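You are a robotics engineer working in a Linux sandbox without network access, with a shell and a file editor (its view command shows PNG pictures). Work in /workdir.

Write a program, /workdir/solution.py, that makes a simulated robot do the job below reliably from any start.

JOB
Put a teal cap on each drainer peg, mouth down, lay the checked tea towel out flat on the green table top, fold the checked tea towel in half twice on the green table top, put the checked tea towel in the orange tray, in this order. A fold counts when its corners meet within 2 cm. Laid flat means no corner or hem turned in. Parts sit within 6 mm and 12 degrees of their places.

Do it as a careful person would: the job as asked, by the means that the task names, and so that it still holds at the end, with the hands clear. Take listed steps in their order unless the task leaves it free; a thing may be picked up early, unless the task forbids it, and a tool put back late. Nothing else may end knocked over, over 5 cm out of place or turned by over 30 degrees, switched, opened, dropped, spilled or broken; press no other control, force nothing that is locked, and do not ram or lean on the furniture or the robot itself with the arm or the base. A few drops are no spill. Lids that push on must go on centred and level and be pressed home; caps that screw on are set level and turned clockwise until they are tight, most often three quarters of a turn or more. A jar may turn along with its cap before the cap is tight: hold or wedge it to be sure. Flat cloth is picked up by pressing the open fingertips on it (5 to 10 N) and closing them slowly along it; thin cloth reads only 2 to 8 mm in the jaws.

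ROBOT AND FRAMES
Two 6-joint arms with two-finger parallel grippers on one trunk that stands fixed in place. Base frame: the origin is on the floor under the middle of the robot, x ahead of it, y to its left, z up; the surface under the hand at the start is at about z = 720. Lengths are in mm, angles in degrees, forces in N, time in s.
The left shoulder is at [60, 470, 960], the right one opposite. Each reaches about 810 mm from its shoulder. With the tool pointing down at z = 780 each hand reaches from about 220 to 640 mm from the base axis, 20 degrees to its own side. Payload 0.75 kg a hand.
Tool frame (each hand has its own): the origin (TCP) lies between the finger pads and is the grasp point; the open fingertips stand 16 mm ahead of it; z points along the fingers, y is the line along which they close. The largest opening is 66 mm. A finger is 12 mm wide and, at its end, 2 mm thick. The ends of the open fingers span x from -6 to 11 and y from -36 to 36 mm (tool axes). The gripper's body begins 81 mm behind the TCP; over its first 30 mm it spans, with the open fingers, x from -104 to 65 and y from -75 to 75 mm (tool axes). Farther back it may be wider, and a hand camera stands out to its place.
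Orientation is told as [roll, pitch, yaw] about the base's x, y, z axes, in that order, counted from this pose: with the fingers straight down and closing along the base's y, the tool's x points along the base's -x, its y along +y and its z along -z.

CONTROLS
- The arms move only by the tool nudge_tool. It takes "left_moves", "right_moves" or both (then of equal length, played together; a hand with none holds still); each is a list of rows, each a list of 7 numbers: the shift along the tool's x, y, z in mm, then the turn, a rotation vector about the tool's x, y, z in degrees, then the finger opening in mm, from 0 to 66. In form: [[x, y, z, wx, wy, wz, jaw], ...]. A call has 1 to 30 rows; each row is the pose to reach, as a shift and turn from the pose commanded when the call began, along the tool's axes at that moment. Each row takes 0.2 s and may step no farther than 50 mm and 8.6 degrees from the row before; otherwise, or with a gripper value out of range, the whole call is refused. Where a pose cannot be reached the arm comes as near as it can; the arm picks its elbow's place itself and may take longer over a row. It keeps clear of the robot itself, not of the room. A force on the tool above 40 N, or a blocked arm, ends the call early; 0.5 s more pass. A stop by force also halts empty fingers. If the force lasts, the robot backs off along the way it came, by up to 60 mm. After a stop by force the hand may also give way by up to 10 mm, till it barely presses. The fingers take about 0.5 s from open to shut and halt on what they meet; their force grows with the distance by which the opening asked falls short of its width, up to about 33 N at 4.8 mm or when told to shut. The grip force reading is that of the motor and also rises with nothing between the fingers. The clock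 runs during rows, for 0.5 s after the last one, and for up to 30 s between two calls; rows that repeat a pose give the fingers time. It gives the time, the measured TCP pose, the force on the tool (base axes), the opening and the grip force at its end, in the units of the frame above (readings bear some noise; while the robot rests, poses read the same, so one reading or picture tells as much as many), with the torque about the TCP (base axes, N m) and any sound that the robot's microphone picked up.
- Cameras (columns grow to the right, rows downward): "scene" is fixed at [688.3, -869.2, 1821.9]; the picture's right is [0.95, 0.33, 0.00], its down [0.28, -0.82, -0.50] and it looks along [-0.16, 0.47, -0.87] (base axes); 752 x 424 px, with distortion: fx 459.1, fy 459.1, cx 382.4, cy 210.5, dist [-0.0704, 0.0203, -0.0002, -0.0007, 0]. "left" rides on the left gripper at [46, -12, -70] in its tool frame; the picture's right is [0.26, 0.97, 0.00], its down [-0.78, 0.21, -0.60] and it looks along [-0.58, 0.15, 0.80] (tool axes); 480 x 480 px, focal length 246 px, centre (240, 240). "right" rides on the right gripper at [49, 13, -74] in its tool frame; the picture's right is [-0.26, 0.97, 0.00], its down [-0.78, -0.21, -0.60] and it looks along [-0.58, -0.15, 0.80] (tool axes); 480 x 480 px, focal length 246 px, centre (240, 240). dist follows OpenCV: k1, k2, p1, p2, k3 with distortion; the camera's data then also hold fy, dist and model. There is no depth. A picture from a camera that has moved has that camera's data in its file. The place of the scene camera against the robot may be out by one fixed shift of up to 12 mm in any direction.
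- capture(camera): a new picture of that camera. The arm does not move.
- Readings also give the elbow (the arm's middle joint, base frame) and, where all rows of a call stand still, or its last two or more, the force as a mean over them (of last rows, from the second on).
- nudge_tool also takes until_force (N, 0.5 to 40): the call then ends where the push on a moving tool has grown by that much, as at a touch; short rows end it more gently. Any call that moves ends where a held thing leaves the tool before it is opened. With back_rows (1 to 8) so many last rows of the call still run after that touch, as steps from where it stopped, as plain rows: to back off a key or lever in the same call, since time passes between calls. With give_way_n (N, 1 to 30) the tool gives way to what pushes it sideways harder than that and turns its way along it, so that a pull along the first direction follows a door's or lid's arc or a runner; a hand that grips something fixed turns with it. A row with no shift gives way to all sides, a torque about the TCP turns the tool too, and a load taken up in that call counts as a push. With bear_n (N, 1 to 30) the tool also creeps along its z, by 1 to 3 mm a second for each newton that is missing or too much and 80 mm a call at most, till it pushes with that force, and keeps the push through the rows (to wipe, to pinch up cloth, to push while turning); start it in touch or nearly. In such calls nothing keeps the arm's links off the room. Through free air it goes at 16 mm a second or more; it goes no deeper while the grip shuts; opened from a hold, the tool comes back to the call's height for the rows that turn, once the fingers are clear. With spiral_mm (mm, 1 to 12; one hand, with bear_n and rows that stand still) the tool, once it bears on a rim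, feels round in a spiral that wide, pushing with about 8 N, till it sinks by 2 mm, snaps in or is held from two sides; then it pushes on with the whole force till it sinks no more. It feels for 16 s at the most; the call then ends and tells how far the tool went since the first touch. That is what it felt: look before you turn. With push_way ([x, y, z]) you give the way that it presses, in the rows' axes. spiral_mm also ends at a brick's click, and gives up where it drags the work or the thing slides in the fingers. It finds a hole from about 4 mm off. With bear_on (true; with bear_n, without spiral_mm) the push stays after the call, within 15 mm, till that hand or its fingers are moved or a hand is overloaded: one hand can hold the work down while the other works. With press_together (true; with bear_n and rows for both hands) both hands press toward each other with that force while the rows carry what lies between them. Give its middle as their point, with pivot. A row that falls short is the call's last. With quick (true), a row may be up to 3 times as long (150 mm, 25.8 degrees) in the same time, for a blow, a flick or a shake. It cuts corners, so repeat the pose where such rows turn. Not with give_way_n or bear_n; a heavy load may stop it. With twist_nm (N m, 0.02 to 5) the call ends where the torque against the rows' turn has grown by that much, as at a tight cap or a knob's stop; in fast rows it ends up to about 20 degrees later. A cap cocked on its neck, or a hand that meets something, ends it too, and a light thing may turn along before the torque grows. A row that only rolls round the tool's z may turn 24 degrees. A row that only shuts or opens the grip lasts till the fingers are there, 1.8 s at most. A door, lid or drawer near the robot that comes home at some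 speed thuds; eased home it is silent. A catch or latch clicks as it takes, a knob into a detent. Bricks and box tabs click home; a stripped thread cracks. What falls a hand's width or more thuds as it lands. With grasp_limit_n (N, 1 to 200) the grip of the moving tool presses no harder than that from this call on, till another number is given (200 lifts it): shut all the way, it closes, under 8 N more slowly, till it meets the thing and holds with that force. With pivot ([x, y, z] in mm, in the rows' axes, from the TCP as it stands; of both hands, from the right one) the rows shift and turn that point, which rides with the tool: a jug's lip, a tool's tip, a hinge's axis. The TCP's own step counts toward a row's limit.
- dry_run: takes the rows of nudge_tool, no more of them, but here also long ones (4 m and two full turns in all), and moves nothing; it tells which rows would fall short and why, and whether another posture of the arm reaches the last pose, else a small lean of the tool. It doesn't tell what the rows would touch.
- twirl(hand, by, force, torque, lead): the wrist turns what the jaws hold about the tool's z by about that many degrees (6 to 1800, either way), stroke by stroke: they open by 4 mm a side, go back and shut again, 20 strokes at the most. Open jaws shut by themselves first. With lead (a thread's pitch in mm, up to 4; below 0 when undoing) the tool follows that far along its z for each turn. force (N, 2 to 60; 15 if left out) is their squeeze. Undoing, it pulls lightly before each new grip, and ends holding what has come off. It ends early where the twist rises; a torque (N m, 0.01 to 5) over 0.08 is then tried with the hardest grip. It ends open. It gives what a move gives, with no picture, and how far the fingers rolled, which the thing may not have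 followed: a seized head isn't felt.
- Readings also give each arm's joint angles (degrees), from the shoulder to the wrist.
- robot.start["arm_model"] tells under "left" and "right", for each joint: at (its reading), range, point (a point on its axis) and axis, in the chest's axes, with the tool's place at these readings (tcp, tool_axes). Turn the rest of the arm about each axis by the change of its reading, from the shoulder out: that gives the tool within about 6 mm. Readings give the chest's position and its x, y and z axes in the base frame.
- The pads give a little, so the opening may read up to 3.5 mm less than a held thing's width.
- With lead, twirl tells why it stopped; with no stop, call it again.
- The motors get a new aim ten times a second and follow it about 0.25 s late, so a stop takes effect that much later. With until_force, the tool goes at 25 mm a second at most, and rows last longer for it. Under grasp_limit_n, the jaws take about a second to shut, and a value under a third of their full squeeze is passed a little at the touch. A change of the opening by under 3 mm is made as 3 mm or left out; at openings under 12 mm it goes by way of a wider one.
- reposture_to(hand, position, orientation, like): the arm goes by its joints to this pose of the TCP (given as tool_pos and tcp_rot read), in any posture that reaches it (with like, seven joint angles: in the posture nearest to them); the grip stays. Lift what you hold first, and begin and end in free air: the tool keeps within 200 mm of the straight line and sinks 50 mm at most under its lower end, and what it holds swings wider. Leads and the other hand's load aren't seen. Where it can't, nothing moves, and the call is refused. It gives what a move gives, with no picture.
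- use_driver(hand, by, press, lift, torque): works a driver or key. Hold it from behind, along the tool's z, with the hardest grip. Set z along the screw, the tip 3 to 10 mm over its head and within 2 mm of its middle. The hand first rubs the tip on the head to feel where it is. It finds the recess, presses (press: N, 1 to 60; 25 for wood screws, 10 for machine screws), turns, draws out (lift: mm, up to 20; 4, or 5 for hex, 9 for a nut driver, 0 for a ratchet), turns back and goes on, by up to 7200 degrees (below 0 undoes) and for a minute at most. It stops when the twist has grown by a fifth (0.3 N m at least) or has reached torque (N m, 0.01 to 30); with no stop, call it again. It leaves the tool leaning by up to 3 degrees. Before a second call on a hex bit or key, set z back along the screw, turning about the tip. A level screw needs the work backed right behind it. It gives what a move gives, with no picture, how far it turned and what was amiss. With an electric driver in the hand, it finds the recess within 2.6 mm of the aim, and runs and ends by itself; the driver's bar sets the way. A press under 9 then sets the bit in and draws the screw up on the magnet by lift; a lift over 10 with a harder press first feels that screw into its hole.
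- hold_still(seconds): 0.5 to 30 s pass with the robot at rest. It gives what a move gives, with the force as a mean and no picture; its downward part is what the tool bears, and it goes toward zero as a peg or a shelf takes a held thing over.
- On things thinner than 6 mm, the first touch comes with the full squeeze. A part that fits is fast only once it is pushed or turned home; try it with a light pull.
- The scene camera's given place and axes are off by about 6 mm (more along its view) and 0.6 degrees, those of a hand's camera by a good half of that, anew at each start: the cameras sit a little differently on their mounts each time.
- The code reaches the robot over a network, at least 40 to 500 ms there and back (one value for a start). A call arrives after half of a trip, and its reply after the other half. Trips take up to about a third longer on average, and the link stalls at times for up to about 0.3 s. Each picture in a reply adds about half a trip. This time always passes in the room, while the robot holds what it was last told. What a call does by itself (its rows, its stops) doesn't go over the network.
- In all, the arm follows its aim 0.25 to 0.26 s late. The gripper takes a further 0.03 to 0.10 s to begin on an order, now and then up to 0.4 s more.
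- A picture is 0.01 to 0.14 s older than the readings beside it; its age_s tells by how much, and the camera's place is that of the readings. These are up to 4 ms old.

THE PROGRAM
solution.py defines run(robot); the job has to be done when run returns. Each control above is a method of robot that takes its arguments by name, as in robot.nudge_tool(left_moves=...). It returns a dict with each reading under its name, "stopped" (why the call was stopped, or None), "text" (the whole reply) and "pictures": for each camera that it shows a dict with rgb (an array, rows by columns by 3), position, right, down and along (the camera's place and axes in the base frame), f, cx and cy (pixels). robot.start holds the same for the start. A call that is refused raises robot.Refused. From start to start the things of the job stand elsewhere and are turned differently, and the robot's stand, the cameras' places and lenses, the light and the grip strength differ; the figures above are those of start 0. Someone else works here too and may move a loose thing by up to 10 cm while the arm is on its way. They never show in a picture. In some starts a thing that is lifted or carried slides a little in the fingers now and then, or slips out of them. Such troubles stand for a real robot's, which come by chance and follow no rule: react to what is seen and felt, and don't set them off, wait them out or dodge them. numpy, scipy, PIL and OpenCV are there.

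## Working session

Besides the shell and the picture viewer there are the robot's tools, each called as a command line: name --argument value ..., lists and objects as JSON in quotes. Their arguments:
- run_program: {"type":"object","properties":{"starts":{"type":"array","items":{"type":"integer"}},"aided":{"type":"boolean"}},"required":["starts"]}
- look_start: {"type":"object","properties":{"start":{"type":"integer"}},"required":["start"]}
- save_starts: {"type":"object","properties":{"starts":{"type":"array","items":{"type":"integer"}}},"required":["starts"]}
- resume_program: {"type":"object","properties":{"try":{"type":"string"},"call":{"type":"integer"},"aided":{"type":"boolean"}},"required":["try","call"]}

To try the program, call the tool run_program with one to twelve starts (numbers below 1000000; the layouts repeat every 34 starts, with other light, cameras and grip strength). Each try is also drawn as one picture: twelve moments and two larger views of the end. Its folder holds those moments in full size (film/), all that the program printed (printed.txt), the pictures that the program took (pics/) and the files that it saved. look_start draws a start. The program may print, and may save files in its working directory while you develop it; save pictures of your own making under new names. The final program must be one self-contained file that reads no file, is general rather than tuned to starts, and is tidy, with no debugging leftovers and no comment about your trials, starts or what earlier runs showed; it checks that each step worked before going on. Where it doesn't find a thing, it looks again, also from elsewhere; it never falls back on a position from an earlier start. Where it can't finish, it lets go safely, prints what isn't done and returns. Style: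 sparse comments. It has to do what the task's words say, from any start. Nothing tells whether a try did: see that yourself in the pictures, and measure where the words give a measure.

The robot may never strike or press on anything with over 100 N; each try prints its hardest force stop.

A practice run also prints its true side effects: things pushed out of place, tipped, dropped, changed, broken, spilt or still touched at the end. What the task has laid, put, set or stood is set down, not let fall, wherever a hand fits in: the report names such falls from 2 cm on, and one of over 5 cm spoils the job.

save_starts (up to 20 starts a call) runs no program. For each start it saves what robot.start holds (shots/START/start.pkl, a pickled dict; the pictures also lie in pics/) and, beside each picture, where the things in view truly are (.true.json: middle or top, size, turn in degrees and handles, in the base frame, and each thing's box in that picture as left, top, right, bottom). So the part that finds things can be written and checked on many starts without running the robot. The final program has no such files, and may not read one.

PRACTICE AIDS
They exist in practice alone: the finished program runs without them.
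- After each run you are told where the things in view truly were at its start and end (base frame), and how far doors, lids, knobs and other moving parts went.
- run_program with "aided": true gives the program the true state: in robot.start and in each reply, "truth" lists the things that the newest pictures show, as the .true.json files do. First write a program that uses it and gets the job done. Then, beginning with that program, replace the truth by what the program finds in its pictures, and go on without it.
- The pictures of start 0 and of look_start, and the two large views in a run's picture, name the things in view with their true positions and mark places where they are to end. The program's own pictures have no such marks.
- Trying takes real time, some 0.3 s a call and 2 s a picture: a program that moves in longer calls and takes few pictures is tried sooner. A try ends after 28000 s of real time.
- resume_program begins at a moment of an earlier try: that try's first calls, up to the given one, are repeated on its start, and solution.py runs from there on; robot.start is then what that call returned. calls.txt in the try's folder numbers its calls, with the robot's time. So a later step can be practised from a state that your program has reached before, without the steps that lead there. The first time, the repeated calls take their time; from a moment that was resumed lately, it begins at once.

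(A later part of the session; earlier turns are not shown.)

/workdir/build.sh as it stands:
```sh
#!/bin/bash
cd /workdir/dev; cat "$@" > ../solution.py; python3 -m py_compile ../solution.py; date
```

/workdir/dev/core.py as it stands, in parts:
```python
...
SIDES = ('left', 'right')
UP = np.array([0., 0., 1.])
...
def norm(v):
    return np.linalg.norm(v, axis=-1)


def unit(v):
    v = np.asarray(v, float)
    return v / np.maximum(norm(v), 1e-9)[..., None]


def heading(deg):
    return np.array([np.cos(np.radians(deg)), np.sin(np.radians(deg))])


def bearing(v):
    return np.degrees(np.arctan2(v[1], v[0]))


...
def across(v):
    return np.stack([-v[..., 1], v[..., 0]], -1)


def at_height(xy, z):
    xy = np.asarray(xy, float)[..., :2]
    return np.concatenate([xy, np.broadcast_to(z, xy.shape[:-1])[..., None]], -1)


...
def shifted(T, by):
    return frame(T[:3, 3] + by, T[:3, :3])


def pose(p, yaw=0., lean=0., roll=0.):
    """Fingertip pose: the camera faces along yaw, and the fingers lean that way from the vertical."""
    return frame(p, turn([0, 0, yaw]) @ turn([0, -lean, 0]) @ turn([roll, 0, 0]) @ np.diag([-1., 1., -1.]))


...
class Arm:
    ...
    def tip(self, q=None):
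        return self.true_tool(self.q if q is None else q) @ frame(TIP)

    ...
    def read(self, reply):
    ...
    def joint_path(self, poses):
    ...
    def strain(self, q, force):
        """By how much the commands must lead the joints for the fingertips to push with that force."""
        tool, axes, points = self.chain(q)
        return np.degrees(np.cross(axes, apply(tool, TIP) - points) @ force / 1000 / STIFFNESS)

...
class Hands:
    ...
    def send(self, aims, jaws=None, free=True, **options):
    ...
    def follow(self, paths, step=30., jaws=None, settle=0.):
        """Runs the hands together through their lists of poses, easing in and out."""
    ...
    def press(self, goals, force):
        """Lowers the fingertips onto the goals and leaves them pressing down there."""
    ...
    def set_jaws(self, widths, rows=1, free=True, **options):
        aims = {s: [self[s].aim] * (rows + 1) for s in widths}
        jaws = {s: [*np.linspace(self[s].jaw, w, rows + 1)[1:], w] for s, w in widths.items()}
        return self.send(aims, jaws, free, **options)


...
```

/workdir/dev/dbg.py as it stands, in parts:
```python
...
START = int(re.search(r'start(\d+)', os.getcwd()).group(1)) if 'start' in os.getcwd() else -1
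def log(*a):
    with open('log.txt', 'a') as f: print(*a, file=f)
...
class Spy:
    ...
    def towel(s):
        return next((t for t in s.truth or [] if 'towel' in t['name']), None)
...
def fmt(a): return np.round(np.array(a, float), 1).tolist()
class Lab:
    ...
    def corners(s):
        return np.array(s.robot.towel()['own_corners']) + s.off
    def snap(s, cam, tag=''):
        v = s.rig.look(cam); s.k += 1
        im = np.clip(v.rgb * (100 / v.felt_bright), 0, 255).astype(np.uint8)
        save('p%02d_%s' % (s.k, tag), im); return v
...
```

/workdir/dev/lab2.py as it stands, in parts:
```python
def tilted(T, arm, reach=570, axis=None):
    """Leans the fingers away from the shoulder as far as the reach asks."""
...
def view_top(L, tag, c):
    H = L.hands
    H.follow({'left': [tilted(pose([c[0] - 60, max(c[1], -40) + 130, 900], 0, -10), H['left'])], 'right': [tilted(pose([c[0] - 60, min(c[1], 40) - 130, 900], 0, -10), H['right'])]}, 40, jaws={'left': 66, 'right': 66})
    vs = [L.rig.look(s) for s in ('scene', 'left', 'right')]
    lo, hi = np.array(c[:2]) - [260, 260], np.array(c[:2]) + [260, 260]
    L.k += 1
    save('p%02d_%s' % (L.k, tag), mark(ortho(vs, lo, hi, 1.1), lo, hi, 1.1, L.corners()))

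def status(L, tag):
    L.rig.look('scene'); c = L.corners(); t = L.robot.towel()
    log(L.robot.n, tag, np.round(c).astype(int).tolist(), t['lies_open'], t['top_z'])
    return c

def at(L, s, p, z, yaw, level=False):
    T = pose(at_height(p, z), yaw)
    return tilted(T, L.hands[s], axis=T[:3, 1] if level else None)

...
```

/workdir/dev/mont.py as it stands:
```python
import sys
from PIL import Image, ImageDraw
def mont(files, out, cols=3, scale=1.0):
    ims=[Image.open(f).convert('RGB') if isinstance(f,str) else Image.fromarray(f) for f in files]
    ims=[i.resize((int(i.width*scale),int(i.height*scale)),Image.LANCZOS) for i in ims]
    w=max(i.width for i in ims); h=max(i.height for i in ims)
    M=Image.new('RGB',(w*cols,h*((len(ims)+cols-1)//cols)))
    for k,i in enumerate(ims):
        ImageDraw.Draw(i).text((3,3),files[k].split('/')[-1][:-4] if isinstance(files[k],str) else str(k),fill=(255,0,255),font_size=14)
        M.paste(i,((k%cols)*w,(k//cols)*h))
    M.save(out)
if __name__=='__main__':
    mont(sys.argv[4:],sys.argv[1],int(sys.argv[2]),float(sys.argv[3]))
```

View /workdir/v/m9.png

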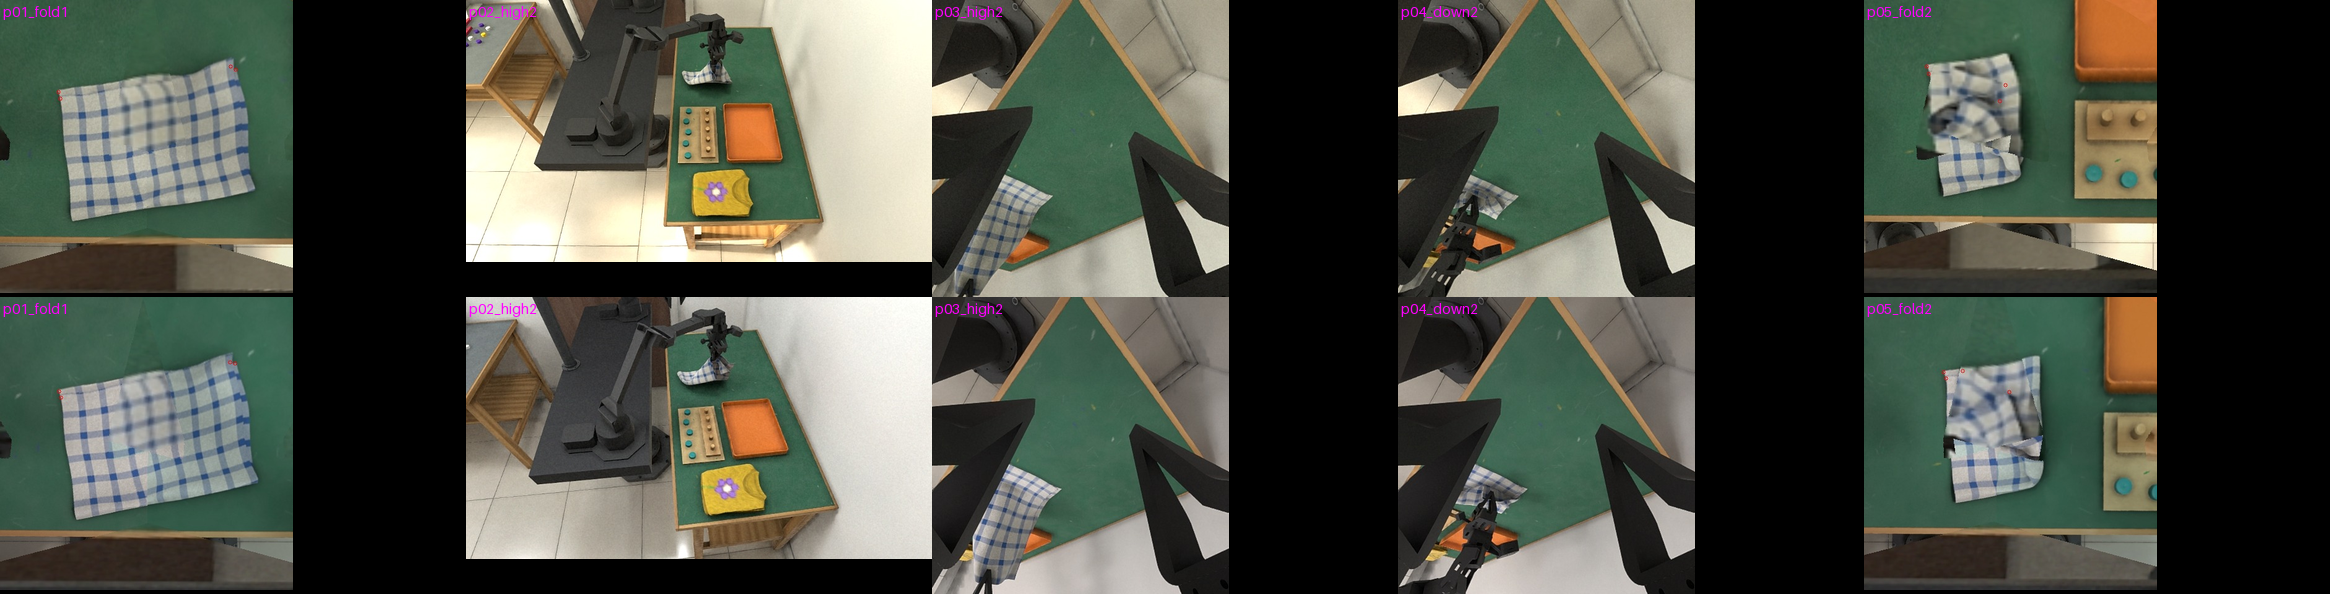

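```bash
cd /workdir
cat >> dev/lab2.py <<'E'

def glide(L, paths, force=4, w=30):
    """paths: side -> list of poses on the cloth"""
    H = L.hands
    H.follow({s: [shifted(p[0], 70 * UP), shifted(p[0], 22 * UP)] for s, p in paths.items()}, jaws={s: w for s in paths}, settle=2.5)
    H.press({s: p[0] for s, p in paths.items()}, force)
    aims = {s: [q + H[s].strain(q, -force * UP) for q in H[s].aims(H[s].joint_path(p[1:] + p[-1:]))] for s, p in paths.items()}
    for i in range(0, len(next(iter(aims.values()))), 30):
        H.send({s: a[i:i + 30] for s, a in aims.items()}, free=False)
    for s in paths: log('   slid', s, fmt(H[s].tip()[:3, 3] - paths[s][-1][:3, 3]))
    H.follow({s: [shifted(H[s].tip(), 15 * UP), shifted(H[s].tip(), 70 * UP)] for s in paths}, 15)

def grab(L, T, w=50, force=7):
    H = L.hands
    H.follow({s: [shifted(T[s], 90 * UP), shifted(T[s], 26 * UP)] for s in T}, jaws={s: w for s in T}, settle=1.5)
    for _ in range(3):
        H.press(T, force)
        if not H.set_jaws({s: 0 for s in T}, int(max(H[s].width for s in T) / 5) + 1, free=False)['stopped']: break
        for s in T: H[s].jaw = min(H[s].width, 66)
    for s in T: H[s].jaw = 0
    log('   shut', [H[s].width for s in T])

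def place_of(C):
    u = unit(C[1, :2] - C[0, :2] + C[2, :2] - C[3, :2])
    return C[:, :2].mean(0), bearing(u)
E
cat > dev/e8.py <<'E'

@guarded
def run(robot):
    L = Lab(robot); H = L.hands
    var = (START // 34) % 4
    C = status(L, 'start'); c, ang = place_of(C)
    goal, gang = np.array([470., 30.]), -90
    ts = np.linspace(0, 1, 31)
    def carried(local, yaw, lean, t, stretch=0):
        a = ang + t * (gang - ang); p = c + t * (goal - c); u = heading(a)
        return at_height(p + (1 + stretch * t) * (local[0] * u + local[1] * across(u)), 722), a + yaw
    if var == 0:
        H.follow({'right': [pose([330, -400, 900], 0)]})
        glide(L, {'left': [at(L, 'left', *(lambda p, y: (p[:2], 722, y))(*carried((0, 0), 20, 0, t)), 1) for t in ts]}, 5, 66)
    elif var == 3:
        H.follow({'right': [pose([330, -400, 900], 0)]})
        P = (C[0, :2] + C[3, :2]) / 2 + [60, 0]
        glide(L, {'left': [at(L, 'left', P + [50 * t, 0], 722, 0, 1) for t in np.linspace(0, 1, 8)]}, 4, 66)
        status(L, 'pushed'); view_top(L, 'pushed', L.corners().mean(0))
        C = L.corners(); c, ang = place_of(C)
        P = (C[2, :2] + C[3, :2]) / 2 + [0, -40]
        glide(L, {'left': [at(L, 'left', P + [-60 * t, -120 * t], 722, -30, 1) for t in np.linspace(0, 1, 16)]}, 4, 66)
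    else:
        r = [0, 90, 130][var]
        mid = np.array([480., 30.])
        glide(L, {'right': [at(L, 'right', C[0, :2] + [215, 40] + t * (mid - c), 722, 45, 1) for t in np.linspace(0, 1, 14)]})
        C = status(L, 'centred'); c, ang = place_of(C)
        paths = {}
        for s, k in (('right', 1), ('left', -1)):
            paths[s] = []
            for t in ts:
                p, y = carried(k * r * heading(-50), 130 if k == 1 else -50, 0, t, .03)
                paths[s].append(pose(p, y, 25))
        glide(L, paths, 4, 12)
    C = status(L, 'turned'); view_top(L, 'turned', C.mean(0))
E
./build.sh core.py dbg.py lab2.py e8.py; for s in 17 51 85 119; do python3 dev/fake.py 010_start$s 20 4; done
```

```text
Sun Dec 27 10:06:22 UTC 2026
---- live from call 21
20 start [[271, -36, 721], [733, -9, 722], [726, 307, 721], [264, 280, 721]] 1.0 723.0
   slid left [-9.0, -1.0, -9.8]
28 turned [[271, -36, 721], [733, -9, 722], [726, 307, 721], [264, 280, 721]] 1.0 723.0
20 start [[269, -37, 721], [731, -10, 722], [724, 307, 721], [262, 279, 721]] 1.0 723.0
   slid right [-5.5, -1.2, -5.2]
30 centred [[269, -37, 721], [731, -10, 722], [724, 307, 721], [262, 279, 721]] 1.0 723.0
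, 12) | File "/workdir/solution.py", line 765, in glide | H.follow({s: [shifted(p[0], 70 * UP), shifted(p[0], 22 * UP)] for s, p in paths.items()}, jaws={s: w for s in paths}, settle=2.5) | File "/workdir/solution.py", line 264, in follow | aims[side] = self[side].aims(self[side].joint_path(poses)) | File "/workdir/solution.py", line 203, in joint_path | raise Trouble('the %s hand cannot reach %s' % (self.side, T[:3, 3].round())) | <run_path>.Trouble: the right hand cannot reach [497. -40. 792.]
20 start [[269, -37, 721], [731, -10, 722], [724, 307, 721], [262, 279, 721]] 1.0 723.0
   slid right [-5.8, -2.2, -7.8]
26 centred [[269, -37, 721], [731, -10, 722], [724, 307, 721], [262, 279, 721]] 1.0 723.0
, 12) | File "/workdir/solution.py", line 765, in glide | H.follow({s: [shifted(p[0], 70 * UP), shifted(p[0], 22 * UP)] for s, p in paths.items()}, jaws={s: w for s in paths}, settle=2.5) | File "/workdir/solution.py", line 264, in follow | aims[side] = self[side].aims(self[side].joint_path(poses)) | File "/workdir/solution.py", line 203, in joint_path | raise Trouble('the %s hand cannot reach %s' % (self.side, T[:3, 3].round())) | <run_path>.Trouble: the right hand cannot reach [506. -51. 788.]
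   slid left [-0.7, 0.5, -7.4]
28 pushed [[269, -37, 721], [731, -10, 722], [724, 307, 721], [262, 279, 721]] 1.0 723.0
   slid left [-4.3, -3.2, -8.2]
38 turned [[269, -37, 721], [731, -10, 722], [724, 307, 721], [262, 279, 721]] 1.0 723.0
```

```bash
cd /workdir && python3 - <<'E'
s=open('dev/e8.py').read()
s=s.replace("130 if k == 1 else -50, 0, t, .03)","40, 0, t, .03)").replace("paths[s].append(pose(p, y, 25))","paths[s].append(tilted(pose(p, y, 0, -15 * k), H[s]))").replace("glide(L, paths, 4, 12)","glide(L, paths, 4, 0)")
open('dev/e8.py','w').write(s)
E
./build.sh core.py dbg.py lab2.py e8.py; python3 - <<'E'
import runpy, numpy as np
G=runpy.run_path('/workdir/solution.py')
print(G['pose']([0,0,0],0,0,15)[:3,2])
E
```

```text
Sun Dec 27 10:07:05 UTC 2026
[ 0.   0.3 -1. ]
```

```bash
cd /workdir && sed -i 's/0, -15 \* k), H/0, 15 * k), H/' dev/e8.py && ./build.sh core.py dbg.py lab2.py e8.py
```

```text
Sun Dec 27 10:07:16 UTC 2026
```

run_program --starts '[17,51,85,119]' --aided true

```text
start 17: the program ran to its end; ended at 60 s after 34 calls; force stops 0; side effects: none; picture: runs/011_start17/film.png
truly, at the start (base frame, mm): teal bottle cap middle [335.0, -518.0, 734.0], turned -90.0 degrees; teal bottle cap middle [325.0, -459.0, 734.0], turned -40.0 degrees; teal bottle cap middle [335.0, -400.0, 734.0], turned 10.0 degrees; teal bottle cap middle [325.0, -341.0, 734.0], turned 60.0 degrees; teal bottle cap middle [335.0, -282.0, 734.0], turned 110.0 degrees; checked tea towel middle [503.0, 141.0, 721.0], its own corners [[272.0, -33.0, 721.0], [734.0, -6.0, 722.0], [727.0, 310.0, 721.0], [265.0, 283.0, 721.0]], 100% lying open; green table top top [548.0, -200.0, 720.0], turned -90.0 degrees; orange tray top [613.0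, -400.0, 724.0], turned 0.0 degrees; cap drainer middle [420.0, -400.0, 746.0], turned 0.0 degrees; draining board middle [378.0, -400.0, 724.0], turned 0.0 degrees; folded yellow t-shirt middle [471.0, -688.0, 751.0], turned -89.0 degrees; orange tray middle [613.0, -400.0, 735.0], turned 0.0 degrees; folded yellow t-shirt middle [469.0, -685.0, 730.0], turned -91.0 degrees
truly, at the end (base frame, mm): teal bottle cap middle [335.0, -518.0, 734.0], turned -90.0 degrees; teal bottle cap middle [325.0, -459.0, 734.0], turned -40.0 degrees; teal bottle cap middle [335.0, -400.0, 734.0], turned 10.0 degrees; teal bottle cap middle [325.0, -341.0, 734.0], turned 60.0 degrees; teal bottle cap middle [335.0, -282.0, 734.0], turned 110.0 degrees; checked tea towel middle [489.0, 69.0, 726.0], its own corners [[237.0, 19.0, 721.0], [637.0, -94.0, 722.0], [645.0, 204.0, 726.0], [425.0, 274.0, 721.0]], 70% lying open; green table top top [548.0, -200.0, 720.0], turned -90.0 degrees; orange tray top [613.0, -400.0, 724.0], turned 0.0 degrees; cap drainer middle [420.0, -400.0, 746.0], turned 0.0 degrees; draining board middle [378.0, -400.0, 724.0], turned 0.0 degrees; orange tray middle [613.0, -400.0, 735.0], turned 0.0 degrees

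start 51: the program ran to its end; ended at 68 s after 41 calls; force stops 0; side effects: none; picture: runs/011_start51/film.png
truly, at the start (base frame, mm): teal bottle cap middle [335.0, -518.0, 734.0], turned -90.0 degrees; teal bottle cap middle [325.0, -459.0, 734.0], turned -40.0 degrees; teal bottle cap middle [335.0, -400.0, 734.0], turned 10.0 degrees; teal bottle cap middle [325.0, -341.0, 734.0], turned 60.0 degrees; teal bottle cap middle [335.0, -282.0, 734.0], turned 110.0 degrees; checked tea towel middle [503.0, 141.0, 721.0], its own corners [[272.0, -33.0, 721.0], [734.0, -6.0, 722.0], [727.0, 311.0, 721.0], [265.0, 283.0, 721.0]], 100% lying open; green table top top [548.0, -200.0, 720.0], turned -90.0 degrees; orange tray top [613.0, -400.0, 724.0], turned 0.0 degrees; draining board middle [378.0, -400.0, 724.0], turned 0.0 degrees; cap drainer middle [420.0, -400.0, 746.0], turned 0.0 degrees; folded yellow t-shirt middle [471.0, -688.0, 751.0], turned -89.0 degrees; orange tray middle [613.0, -400.0, 735.0], turned 0.0 degrees; folded yellow t-shirt middle [469.0, -685.0, 730.0], turned -91.0 degrees
truly, at the end (base frame, mm): teal bottle cap middle [335.0, -518.0, 734.0], turned -90.0 degrees; teal bottle cap middle [325.0, -459.0, 734.0], turned -40.0 degrees; teal bottle cap middle [335.0, -400.0, 734.0], turned 10.0 degrees; teal bottle cap middle [325.0, -341.0, 734.0], turned 60.0 degrees; teal bottle cap middle [335.0, -282.0, 734.0], turned 110.0 degrees; checked tea towel middle [484.0, 43.0, 722.0], its own corners [[289.0, 226.0, 721.0], [417.0, -212.0, 722.0], [690.0, -52.0, 721.0], [604.0, 262.0, 721.0]], 87% lying open; green table top top [548.0, -200.0, 720.0], turned -90.0 degrees; orange tray top [613.0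, -400.0, 724.0], turned 0.0 degrees; cap drainer middle [420.0, -400.0, 746.0], turned 0.0 degrees; draining board middle [378.0, -400.0, 724.0], turned 0.0 degrees; orange tray middle [613.0, -400.0, 735.0], turned 0.0 degrees

start 85: the program ran to its end; ended at 76 s after 41 calls; force stops 0; side effects: none; picture: runs/011_start85/film.png
truly, at the start (base frame, mm): teal bottle cap middle [335.0, -518.0, 734.0], turned -90.0 degrees; teal bottle cap middle [325.0, -459.0, 734.0], turned -40.0 degrees; teal bottle cap middle [335.0, -400.0, 734.0], turned 10.0 degrees; teal bottle cap middle [325.0, -341.0, 734.0], turned 60.0 degrees; teal bottle cap middle [335.0, -282.0, 734.0], turned 110.0 degrees; checked tea towel middle [503.0, 141.0, 721.0], its own corners [[272.0, -33.0, 721.0], [734.0, -6.0, 722.0], [727.0, 311.0, 721.0], [265.0, 283.0, 721.0]], 100% lying open; green table top top [548.0, -200.0, 720.0], turned -90.0 degrees; orange tray top [613.0, -400.0, 724.0], turned 0.0 degrees; cap drainer middle [420.0, -400.0, 746.0], turned 0.0 degrees; draining board middle [378.0, -400.0, 724.0], turned 0.0 degrees; folded yellow t-shirt middle [471.0, -688.0, 751.0], turned -89.0 degrees; folded yellow t-shirt middle [469.0, -685.0, 730.0], turned -91.0 degrees; orange tray middle [613.0, -400.0, 735.0], turned 0.0 degrees
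truly, at the end (base frame, mm): teal bottle cap middle [335.0, -518.0, 734.0], turned -90.0 degrees; teal bottle cap middle [325.0, -459.0, 734.0], turned -40.0 degrees; teal bottle cap middle [335.0, -400.0, 734.0], turned 10.0 degrees; teal bottle cap middle [325.0, -341.0, 734.0], turned 60.0 degrees; teal bottle cap middle [335.0, -282.0, 734.0], turned 110.0 degrees; checked tea towel middle [476.0, 29.0, 721.0], its own corners [[312.0, 260.0, 721.0], [319.0, -194.0, 722.0], [635.0, -197.0, 721.0], [629.0, 260.0, 721.0]], 100% lying open; green table top top [548.0, -200.0, 720.0], turned -90.0 degrees; orange tray top [613.0, -400.0, 724.0], turned 0.0 degrees; cap drainer middle [420.0, -400.0, 746.0], turned 0.0 degrees; draining board middle [378.0, -400.0, 724.0], turned 0.0 degrees; orange tray middle [613.0, -400.0, 735.0], turned 0.0 degrees

start 119: the program ran to its end; ended at 69 s after 42 calls; force stops 0; side effects: none; picture: runs/011_start119/film.png
truly, at the start (base frame, mm): teal bottle cap middle [335.0, -518.0, 734.0], turned -90.0 degrees; teal bottle cap middle [325.0, -459.0, 734.0], turned -40.0 degrees; teal bottle cap middle [335.0, -400.0, 734.0], turned 10.0 degrees; teal bottle cap middle [325.0, -341.0, 734.0], turned 60.0 degrees; teal bottle cap middle [335.0, -282.0, 734.0], turned 110.0 degrees; checked tea towel middle [503.0, 141.0, 721.0], its own corners [[272.0, -33.0, 721.0], [734.0, -6.0, 722.0], [727.0, 311.0, 721.0], [265.0, 283.0, 721.0]], 100% lying open; green table top top [548.0, -200.0, 720.0], turned -90.0 degrees; orange tray top [613.0, -400.0, 724.0], turned 0.0 degrees; draining board middle [378.0, -400.0, 724.0], turned 0.0 degrees; cap drainer middle [420.0, -400.0, 746.0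], turned 0.0 degrees
truly, at the end (base frame, mm): teal bottle cap middle [335.0, -518.0, 734.0], turned -90.0 degrees; teal bottle cap middle [325.0, -459.0, 734.0], turned -40.0 degrees; teal bottle cap middle [335.0, -400.0, 734.0], turned 10.0 degrees; teal bottle cap middle [325.0, -341.0, 734.0], turned 60.0 degrees; teal bottle cap middle [335.0, -282.0, 734.0], turned 110.0 degrees; checked tea towel middle [470.0, 93.0, 725.0], its own corners [[257.0, -71.0, 721.0], [711.0, 7.0, 722.0], [592.0, 294.0, 721.0], [317.0, 240.0, 721.0]], 79% lying open; green table top top [548.0, -200.0, 720.0], turned -90.0 degrees; orange tray top [613.0, -400.0, 724.0], turned 0.0 degrees; cap drainer middle [420.0, -400.0, 746.0], turned 0.0 degrees; draining board middle [378.0, -400.0, 724.0], turned 0.0 degrees; orange tray middle [613.0, -400.0, 735.0], turned 0.0 degrees
```

```bash
cd /workdir; for s in 17 51 85 119; do echo == $s; cat runs/011_start$s/log.txt | cut -c1-560 | sed 's/\.0\b//g; s/ F \[[^]]*\]//; s/, /,/g'; done; python3 dev/mont.py v/m9.png 5 0.7 runs/011_start*/p0*.jpg
```

```text
== 17
20 start [[270,-36,721],[732,-9,722],[725,307,721],[263,280,721]] 1 723
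   slid left [9,7,1.6]
30 turned [[235,16,721],[635,-97,722],[643,201,726],[423,271,721]] 0.7 753
== 51
20 start [[269,-37,721],[731,-10,722],[724,307,721],[262,279,721]] 1 723
   slid right [-2.1,3.4,1.4]
29 centred [[249,-134,721],[711,-112,722],[704,205,721],[250,182,721]] 1 723
   slid right [4.5,-5.2,0.9]
   slid left [2.8,-2,2.2]
37 turned [[286,222,721],[414,-216,722],[687,-56,721],[601,258,721]] 0.87 742
== 85
20 start [[269,-36,721],[731,-9,722],[724,308,721],[262,280,721]] 1 723
   slid right [-1.7,3.8,-0.2]
28 centred [[249,-109,721],[712,-88,722],[705,229,721],[252,207,721]] 1 723
   slid right [4.7,-4.3,-0.1]
   slid left [0.7,2.3,2.7]
37 turned [[309,257,721],[316,-197,722],[632,-200,721],[626,257,721]] 1 723
== 119
20 start [[269,-37,721],[731,-10,722],[724,307,721],[262,279,721]] 1 723
   slid left [-0.7,-2.5,0.3]
28 pushed [[278,-21,721],[731,-10,722],[724,307,721],[273,243,721]] 0.97 743
   slid left [3.2,5.1,0.3]
38 turned [[254,-75,721],[708,3,722],[589,290,721],[314,236,721]] 0.79 753
```

View /workdir/v/m9.png

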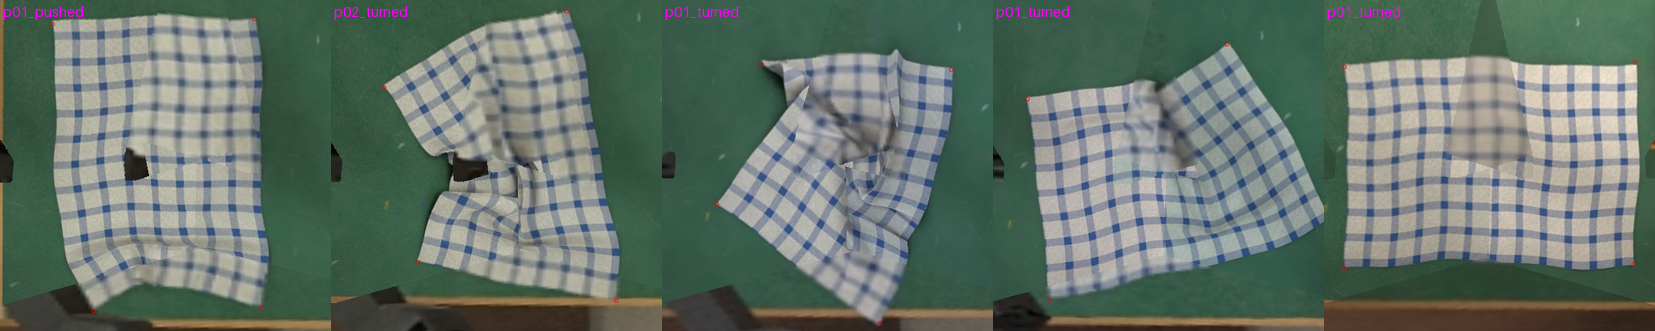

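```bash
cd /workdir
cat > dev/e9.py <<'E'

def order(C):
    """indices near-right, far-right, far-left, near-left"""
    d = C[:, :2] - C[:, :2].mean(0)
    return [int(np.argmax(d @ k)) for k in ([-1, -1], [1, -1], [1, 1], [-1, 1])]

def far_place(C):
    u = heading(bearing(C[2, :2] - C[1, :2]) - 88)
    return (C[1, :2] + C[2, :2]) / 2 - 231 * u, bearing(u)

def release(L, G, way, w, through=0):
    H = L.hands; way = at_height(way, 0)
    ts = np.r_[np.linspace(0, w / 2, 9)[1:], w / 2 + np.arange(6, through + 1, 6)]; ts = np.r_[ts, ts[-1]]
    aims = {s: H[s].aims(H[s].joint_path([shifted(G[s], t * way) for t in ts])) for s in G}
    H.send(aims, {s: np.minimum(2 * ts, w) for s in G})
    H.follow({s: [shifted(G[s], ts[-1] * way + 60 * UP)] for s in G}, 15)

@guarded
def run(robot):
    L = Lab(robot); H = L.hands
    var = (START // 34) % 4
    x0 = L.rig.table[0] - 290; yb = L.rig.board[1] + 150
    H.follow({'right': [pose([330, -400, 900], 0)]})
    for k in range(4):
        C = status(L, 'start%d' % k); c, ang = far_place(C)
        D = np.array([x0 + 215, yb + 290]) - c
        if D[1] > -25: break
        if D[0] < 0: D[0] = 0
        d = unit(D); u = heading(ang)
        p = c + d * min(206 / abs(d @ u), 133 / abs(d @ across(u)))
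        best = None
        for s in SIDES:
            ok = norm(p + np.linspace(0, 1, 21)[:, None] * D - H[s].shoulder[:2]) < 640
            n = 21 if ok.all() else np.argmin(ok)
            if best is None or n > best[0]: best = n, s
        n, s = best; D = D * (n - 1) / 20; o = SIDES[s == 'left']
        log('   pull', s, fmt(p), fmt(D))
        H.follow({o: [pose([330, 400 if o == 'left' else -400, 900], 0)]})
        glide(L, {s: [tilted(pose(at_height(p + t * D, 722), -45 if s == 'left' else 45), H[s]) for t in np.linspace(0, 1, int(norm(D) / 10) + 2)]}, 4, 0)
    view_top(L, 'pulled', c)
    goal, gang = np.array([x0 + 200, yb + 260]), -90
    paths = {}
    for s, k in (('right', 1), ('left', -1)):
        paths[s] = []
        for t in np.linspace(0, 1, 31):
            a = ang + t * (gang - ang); u = heading(a)
            p = c + t * t * (goal - c) + (1 + .03 * t) * k * (95 * u - 110 * across(u))
            paths[s].append(tilted(pose(at_height(p, 722), a + 40, 0, 15 * k), H[s]))
    glide(L, paths, 4, 0)
    C = status(L, 'turned'); view_top(L, 'turned', C.mean(0))
    # fold 1
    NR, FR, FL, NL = order(C)
    v = unit(C[NL, :2] - C[NR, :2]); u = -across(v)
    a, w = 18, 50; b = [70, 100, 70, 100][var]; through = [0, 0, 36, 36][var]
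    idx = {'right': NR, 'left': NL}; sg = {'right': 1, 'left': -1}; far = {'right': FR, 'left': FL}
    P = {s: C[idx[s], :2] + a * u + sg[s] * b * v for s in SIDES}
    Y = {s: bearing(u) + sg[s] * 90 for s in SIDES}
    P3 = lambda s, p, z: tilted(pose(at_height(p, z), Y[s], 10), H[s])
    grab(L, {s: P3(s, P[s], 721.5) for s in SIDES})
    P = {s: P[s] + 1.5 * sg[s] * v for s in SIDES}
    H.follow({s: [P3(s, P[s], 760), P3(s, P[s], 720 + 190)] for s in SIDES}, 20)
    C = status(L, 'high'); log('   w', [H[s].width for s in SIDES])
    v = unit(C[FL, :2] - C[FR, :2]); u = -across(v); m = (C[FL, :2] + C[FR, :2]) / 2; half = norm(P['left'] - P['right']) / 2
    G = {s: m - 45 * u - sg[s] * half * v for s in SIDES}
    H.follow({s: [P3(s, G[s] - 25 * u, 765), P3(s, G[s], 735)] for s in SIDES}, 20, settle=2)
    release(L, {s: P3(s, G[s], 735) for s in SIDES}, u, w, through)
    C = status(L, 'fold1'); log('   gaps', fmt(C[NR] - C[FR]), fmt(C[NL] - C[FL]))
    view_top(L, 'fold1', C.mean(0) - [80, 0, 0])
    # fold 2
    H.follow({'left': [pose([330, 330, 930], -60)]})
    d = [55, 75, 55, 75][var]; a2, w2, roll = [(20, 56, 3), (28, 46, 0), (28, 46, 0), (20, 56, 3)][var]
    P = (C[NR, :2] + C[FR, :2]) / 2 - d * u + a2 * v
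    yaw = bearing(u)
    grab(L, {'right': pose(at_height(P, 722.5), yaw, 0, roll)}, w2)
    H.follow({'right': [at(L, 'right', P, 760, yaw)]}, 20); L.snap('right', 'up2')
    H.follow({'right': [at(L, 'right', P - 10 * v, 720 + 290, yaw)]}, 20)
    C = status(L, 'high2'); log('   w', H['right'].width)
    G = (C[NL, :2] + C[FL, :2]) / 2 - d * u - (a2 + w2 / 2) * v
    H.follow({'right': [at(L, 'right', G - 25 * v, 775, yaw), at(L, 'right', G, 742, yaw)]}, 20, settle=2)
    C = status(L, 'down2')
    release(L, {'right': at(L, 'right', G, 742, yaw)}, v, w2, through)
    C = status(L, 'fold2')
    view_top(L, 'fold2', C.mean(0) - [80, 115, 0])
E
./build.sh core.py dbg.py lab2.py e9.py; python3 dev/fake.py 010_start17 20 4
```

```text
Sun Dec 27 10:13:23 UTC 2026
e 267, in follow | reply = self.send(part, {s: [w] * len(part[s]) for s, w in (jaws or {}).items()}) | File "/workdir/solution.py", line 240, in send | reply = self.robot.nudge_tool(**{s + '_moves': self[s].rows(aims[s], jaws[s]) for s in aims}, **options) | File "/workdir/solution.py", line 641, in call | assert s.old[s.n][0] == name and s.old[s.n][1].get('camera') == kw.get('camera'), ('replay differs', s.n, name, s.old[s.n][0]) | AssertionError: ('replay differs', 20, 'nudge_tool', 'capture')
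```

run_program --starts '[12,60,70,108]' --aided true

```text
start 12: the program ran to its end; ended at 172 s after 91 calls; force stops 0; side effects: none; picture: runs/012_start12/film.png
truly, at the start (base frame, mm): teal bottle cap middle [335.0, -518.0, 734.0], turned -90.0 degrees; teal bottle cap middle [325.0, -459.0, 734.0], turned -40.0 degrees; teal bottle cap middle [335.0, -400.0, 734.0], turned 10.0 degrees; teal bottle cap middle [325.0, -341.0, 734.0], turned 60.0 degrees; teal bottle cap middle [335.0, -282.0, 734.0], turned 110.0 degrees; checked tea towel middle [426.0, 154.0, 718.0], its own corners [[233.0, 44.0, 637.0], [609.0, -48.0, 722.0], [684.0, 260.0, 721.0], [233.0, 351.0, 712.0]], 97% lying open; green table top top [548.0, -200.0, 720.0], turned -90.0 degrees; orange tray top [613.0, -400.0, 724.0], turned 0.0 degrees; draining board middle [378.0, -400.0, 724.0], turned 0.0 degrees; cap drainer middle [420.0, -400.0, 746.0], turned 0.0 degrees; orange tray middle [613.0, -400.0, 735.0], turned 0.0 degrees; folded yellow t-shirt middle [471.0, -688.0, 751.0], turned -89.0 degrees; folded yellow t-shirt middle [469.0, -685.0, 730.0], turned -91.0 degrees
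truly, at the end (base frame, mm): teal bottle cap middle [335.0, -518.0, 734.0], turned -90.0 degrees; teal bottle cap middle [325.0, -459.0, 734.0], turned -40.0 degrees; teal bottle cap middle [335.0, -400.0, 734.0], turned 10.0 degrees; teal bottle cap middle [325.0, -341.0, 734.0], turned 60.0 degrees; teal bottle cap middle [335.0, -282.0, 734.0], turned 110.0 degrees; checked tea towel middle [418.0, -101.0, 731.0], its own corners [[435.0, 9.0, 723.0], [451.0, 1.0, 738.0], [496.0, -24.0, 763.0], [497.0, 10.0, 721.0]], 26% lying open; green table top top [548.0, -200.0, 720.0], turned -90.0 degrees; orange tray top [613.0, -400.0, 724.0], turned 0.0 degrees; draining board middle [378.0, -400.0, 724.0], turned 0.0 degrees; cap drainer middle [420.0, -400.0, 746.0], turned 0.0 degrees; orange tray middle [613.0, -400.0, 735.0], turned 0.0 degrees

start 60: the program ran to its end; ended at 188 s after 95 calls; force stops 0; side effects: none; picture: runs/012_start60/film.png
truly, at the start (base frame, mm): teal bottle cap middle [285.0, -468.0, 734.0], turned -90.0 degrees; teal bottle cap middle [275.0, -409.0, 734.0], turned -40.0 degrees; teal bottle cap middle [285.0, -350.0, 734.0], turned 10.0 degrees; teal bottle cap middle [275.0, -291.0, 734.0], turned 60.0 degrees; teal bottle cap middle [285.0, -232.0, 734.0], turned 110.0 degrees; checked tea towel middle [398.0, 240.0, 719.0], its own corners [[175.0, 172.0, 649.0], [551.0, 13.0, 722.0], [671.0, 306.0, 721.0], [236.0, 464.0, 720.0]], 100% lying open; green table top top [498.0, -150.0, 720.0], turned -90.0 degrees; orange tray top [563.0, -350.0, 724.0], turned 0.0 degrees; cap drainer middle [370.0, -350.0, 746.0], turned 0.0 degrees; draining board middle [328.0, -350.0, 724.0], turned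 0.0 degrees; folded yellow t-shirt middle [421.0, -638.0, 751.0], turned -89.0 degrees; folded yellow t-shirt middle [419.0, -635.0, 730.0], turned -91.0 degrees; orange tray middle [563.0, -350.0, 735.0], turned 0.0 degrees
truly, at the end (base frame, mm): teal bottle cap middle [285.0, -468.0, 734.0], turned -90.0 degrees; teal bottle cap middle [275.0, -409.0, 734.0], turned -40.0 degrees; teal bottle cap middle [285.0, -350.0, 734.0], turned 10.0 degrees; teal bottle cap middle [275.0, -291.0, 734.0], turned 60.0 degrees; teal bottle cap middle [285.0, -232.0, 734.0], turned 110.0 degrees; checked tea towel middle [324.0, 30.0, 731.0], its own corners [[381.0, 144.0, 723.0], [284.0, 65.0, 740.0], [261.0, -43.0, 724.0], [384.0, 187.0, 721.0]], 32% lying open; green table top top [498.0, -150.0, 720.0], turned -90.0 degrees; orange tray top [563.0, -350.0, 724.0], turned 0.0 degrees; draining board middle [328.0, -350.0, 724.0], turned 0.0 degrees; cap drainer middle [370.0, -350.0, 746.0], turned 0.0 degrees

start 70: the program ran to its end; ended at 174 s after 96 calls; force stops 0; side effects: none; picture: runs/012_start70/film.png
truly, at the start (base frame, mm): teal bottle cap middle [285.0, -468.0, 734.0], turned -90.0 degrees; teal bottle cap middle [275.0, -409.0, 734.0], turned -40.0 degrees; teal bottle cap middle [285.0, -350.0, 734.0], turned 10.0 degrees; teal bottle cap middle [275.0, -291.0, 734.0], turned 60.0 degrees; teal bottle cap middle [285.0, -232.0, 734.0], turned 110.0 degrees; checked tea towel middle [403.0, 267.0, 720.0], its own corners [[173.0, 186.0, 658.0], [566.0, 47.0, 722.0], [672.0, 346.0, 721.0], [231.0, 474.0, 698.0]], 100% lying open; green table top top [498.0, -150.0, 720.0], turned -90.0 degrees; orange tray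 top [563.0, -350.0, 724.0], turned 0.0 degrees; cap drainer middle [370.0, -350.0, 746.0], turned 0.0 degrees; draining board middle [328.0, -350.0, 724.0], turned 0.0 degrees; folded yellow t-shirt middle [421.0, -638.0, 751.0], turned -89.0 degrees; folded yellow t-shirt middle [419.0, -635.0, 730.0], turned -91.0 degrees; orange tray middle [563.0, -350.0, 735.0], turned 0.0 degrees
truly, at the end (base frame, mm): teal bottle cap middle [285.0, -468.0, 734.0], turned -90.0 degrees; teal bottle cap middle [275.0, -409.0, 734.0], turned -40.0 degrees; teal bottle cap middle [285.0, -350.0, 734.0], turned 10.0 degrees; teal bottle cap middle [275.0, -291.0, 734.0], turned 60.0 degrees; teal bottle cap middle [285.0, -232.0, 734.0], turned 110.0 degrees; checked tea towel middle [363.0, 45.0, 723.0], its own corners [[458.0, 258.0, 721.0], [363.0, -164.0, 733.0], [427.0, -184.0, 721.0], [442.0, 272.0, 721.0]], 51% lying open; green table top top [498.0, -150.0, 720.0], turned -90.0 degrees; orange tray top [563.0, -350.0, 724.0], turned 0.0 degrees; cap drainer middle [370.0, -350.0, 746.0], turned 0.0 degrees; draining board middle [328.0, -350.0, 724.0], turned 0.0 degrees; orange tray middle [563.0, -350.0, 735.0], turned 0.0 degrees

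start 108: the program ran to its end; ended at 167 s after 90 calls; force stops 0; side effects: none; picture: runs/012_start108/film.png
truly, at the start (base frame, mm): teal bottle cap middle [335.0, -518.0, 734.0], turned -90.0 degrees; teal bottle cap middle [325.0, -459.0, 734.0], turned -40.0 degrees; teal bottle cap middle [335.0, -400.0, 734.0], turned 10.0 degrees; teal bottle cap middle [325.0, -341.0, 734.0], turned 60.0 degrees; teal bottle cap middle [335.0, -282.0, 734.0], turned 110.0 degrees; checked tea towel middle [449.0, 215.0, 719.0], its own corners [[224.0, 144.0, 651.0], [604.0, -11.0, 722.0], [721.0, 283.0, 721.0], [285.0, 424.0, 694.0]], 100% lying open; green table top top [548.0, -200.0, 720.0], turned -90.0 degrees; orange tray top [613.0, -400.0, 724.0], turned 0.0 degrees; cap drainer middle [420.0, -400.0, 746.0], turned 0.0 degrees; draining board middle [378.0, -400.0, 724.0], turned 0.0 degrees; orange tray middle [613.0, -400.0, 735.0], turned 0.0 degrees; folded yellow t-shirt middle [471.0, -688.0, 751.0], turned -89.0 degrees
truly, at the end (base frame, mm): teal bottle cap middle [335.0, -518.0, 734.0], turned -90.0 degrees; teal bottle cap middle [325.0, -459.0, 734.0], turned -40.0 degrees; teal bottle cap middle [335.0, -400.0, 734.0], turned 10.0 degrees; teal bottle cap middle [325.0, -341.0, 734.0], turned 60.0 degrees; teal bottle cap middle [335.0, -282.0, 734.0], turned 110.0 degrees; checked tea towel middle [420.0, 3.0, 724.0], its own corners [[408.0, 205.0, 724.0], [407.0, -153.0, 740.0], [505.0, -217.0, 721.0], [463.0, 240.0, 721.0]], 49% lying open; green table top top [548.0, -200.0, 720.0], turned -90.0 degrees; orange tray top [613.0, -400.0, 724.0], turned 0.0 degrees
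```

```bash
cd /workdir && cat > show.sh <<'E'
#!/bin/bash
# show.sh RUN cols scale [glob]
cd /workdir; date; for d in runs/$1_start*; do echo == $d; cut -c1-560 $d/log.txt | sed 's/\.0\b//g; s/ F \[[^]]*\]//; s/, /,/g'; done; python3 dev/mont.py v/m.png $2 $3 runs/$1_start*/${4:-p0*}.jpg
E
chmod +x show.sh; ./show.sh 012 5 0.7
```

```text
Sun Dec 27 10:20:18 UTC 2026
== runs/012_start108
21 start0 [[224,146,651],[604,-9,722],[721,285,721],[285,426,694]] 1 725
   pull left [470.1,65.4] [11.6,-69.5]
   slid left [6.5,4.8,2]
28 start1 [[224,73,662],[620,-65,722],[724,234,721],[286,370,721]] 1 726
   pull right [481.8,3.9] [22.7,-110.7]
   slid right [-4,7.2,0.4]
36 start2 [[220,-41,678],[639,-169,722],[734,133,721],[293,258,721]] 1 725
   slid right [6.1,-4,0.8]
   slid left [0.3,6.3,1.2]
50 turned [[300,234,721],[317,-218,722],[632,-212,721],[614,243,721]] 1 723
   shut [2.5,2.5]
64 high [[263,183,876],[326,-133,831],[506,-217,721],[462,242,721]] 0.59 918
   w [2.5,2.5]
70 fold1 [[408,207,724],[403,-160,726],[509,-217,721],[463,242,721]] 0.51 744
   gaps [-106,57,5] [-55,-35,3]
   shut [0]
87 high2 [[408,207,724],[407,-151,740],[505,-215,721],[463,242,721]] 0.49 747
   w 0
90 down2 [[408,207,724],[407,-151,740],[505,-215,721],[463,242,721]] 0.49 747
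 call last): | File "solution.py",line 690,in run | try: f(robot) | File "solution.py",line 866,in run | release(L,{'right': at(L,'right',G,742,yaw)},v,w2,through) | File "solution.py",line 799,in release | aims = {s: H[s].aims(H[s].joint_path([shifted(G[s],t * way) for t in ts])) for s in G} | File "solution.py",line 203,in joint_path | raise Trouble('the %s hand cannot reach %s' % (self.side,T[:3,3].round())) | <run_path>.Trouble: the right hand cannot reach [365. 176. 742.]
== runs/012_start12
21 start0 [[230,41,637],[606,-51,722],[681,257,721],[230,348,712]] 0.97 726
   pull right [489.3,-0.5] [53.7,-112.8]
   slid right [-10.3,11.8,-0.9]
30 start1 [[230,15,644],[616,-69,722],[682,241,721],[231,323,715]] 0.97 726
   pull right [504.9,-23.1] [49.5,-89.2]
   slid right [-2.6,1.5,0.6]
37 start2 [[214,-84,696],[661,-154,722],[718,157,721],[263,227,721]] 1 724
   slid right [4.9,-3.4,0.5]
   slid left [1.4,3.1,3]
48 turned [[299,235,721],[310,-219,722],[625,-218,721],[615,238,721]] 1 723
   shut [2.4,2]
59 high [[287,226,904],[301,-211,891],[476,-237,721],[483,225,721]] 0.59 920
   w [2,2]
68 fold1 [[421,218,722],[425,-229,724],[486,-238,721],[482,224,721]] 0.5 741
   gaps [-61,9,3] [-61,-6,1]
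   shut [4.8]
81 high2 [[432,6,723],[438,-207,1032],[463,-270,1008],[494,7,721]] 0.27 1033
   w 4.6
84 down2 [[432,7,723],[430,-28,762],[479,-80,745],[494,7,721]] 0.25 778
87 fold2 [[432,6,723],[448,-2,738],[493,-27,763],[494,7,721]] 0.26 763
== runs/012_start60
21 start0 [[177,175,649],[553,16,722],[673,309,721],[238,467,720]] 1 725
   pull left [426.2,89.7] [23.5,-119.6]
   slid left [6.4,2,3.8]
30 start1 [[172,70,668],[577,-72,722],[681,227,721],[245,367,721]] 1 725
   pull right [459.3,-9.2] [17.4,-52.7]
   slid right [-7,8.1,0.5]
38 start2 [[171,24,678],[586,-120,722],[693,178,721],[255,320,721]] 1 725
   slid right [3.4,-5.2,0.2]
   slid left [4.2,7.1,2]
50 turned [[254,291,721],[265,-160,722],[580,-160,721],[570,295,721]] 1 724
   shut [2.2,0]
64 high [[246,280,876],[213,-51,722],[520,-110,721],[390,328,721]] 0.67 918
   w [2,0]
71 fold1 [[315,278,745],[213,-49,722],[520,-110,721],[393,330,721]] 0.65 758
   gaps [-307,61,1] [-78,-52,24]
   shut [2.2]
84 high2 [[383,147,723],[259,-139,986],[266,-102,808],[386,190,721]] 0.37 1015
   w 2.1
88 down2 [[383,147,723],[284,60,743],[263,-40,724],[386,190,721]] 0.32 766
91 fold2 [[383,147,723],[286,68,740],[263,-40,724],[386,190,721]] 0.32 764
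== runs/012_start70
21 start0 [[175,185,658],[568,46,722],[674,345,721],[233,473,698]] 1 725
   pull left [422.3,119.1] [22.9,-158.4]
   slid left [4.6,3.5,3.2]
32 start1 [[170,35,682],[595,-81,722],[683,223,721],[240,337,721]] 1 724
   pull right [458.6,-20.4] [11.2,-38.4]
   slid right [1.5,-1.3,3.1]
42 start2 [[169,29,683],[596,-91,722],[685,213,721],[243,331,721]] 1 724
   pull right [466.1,-31.5] [9.5,-29.1]
   slid right [-3,5.8,1.4]
49 start3 [[167,3,690],[599,-121,722],[691,182,721],[249,304,721]] 1 724
   slid right [5.1,-2,0.6]
   slid left [2.6,3.9,0.9]
62 turned [[259,285,721],[262,-165,722],[576,-170,721],[575,286,721]] 1 724
   shut [5.1,3.8]
73 high [[241,275,905],[253,-157,888],[429,-187,721],[443,275,721]] 0.58 920
   w [2.2,2.2]
80 fold1 [[460,257,721],[368,-170,732],[431,-187,721],[444,271,721]] 0.51 748
   gaps [-63,17,11] [16,-14,0]
   !! 90 nudge_tool ['stopped in row 9 (right hand): the held thing left the tool; the commanded pose is now the measured one']
   shut [0]
96 high2 [[460,257,721],[365,-165,733],[429,-185,721],[444,271,721]] 0.51 743
   w 0
last): | File "solution.py",line 690,in run | try: f(robot) | File "solution.py",line 864,in run | H.follow({'right': [at(L,'right',G - 25 * v,775,yaw),at(L,'right',G,742,yaw)]},20,settle=2) | File "solution.py",line 264,in follow | aims[side] = self[side].aims(self[side].joint_path(poses)) | File "solution.py",line 203,in joint_path | raise Trouble('the %s hand cannot reach %s' % (self.side,T[:3,3].round())) | <run_path>.Trouble: the right hand cannot reach [394. 184. 779.]
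```

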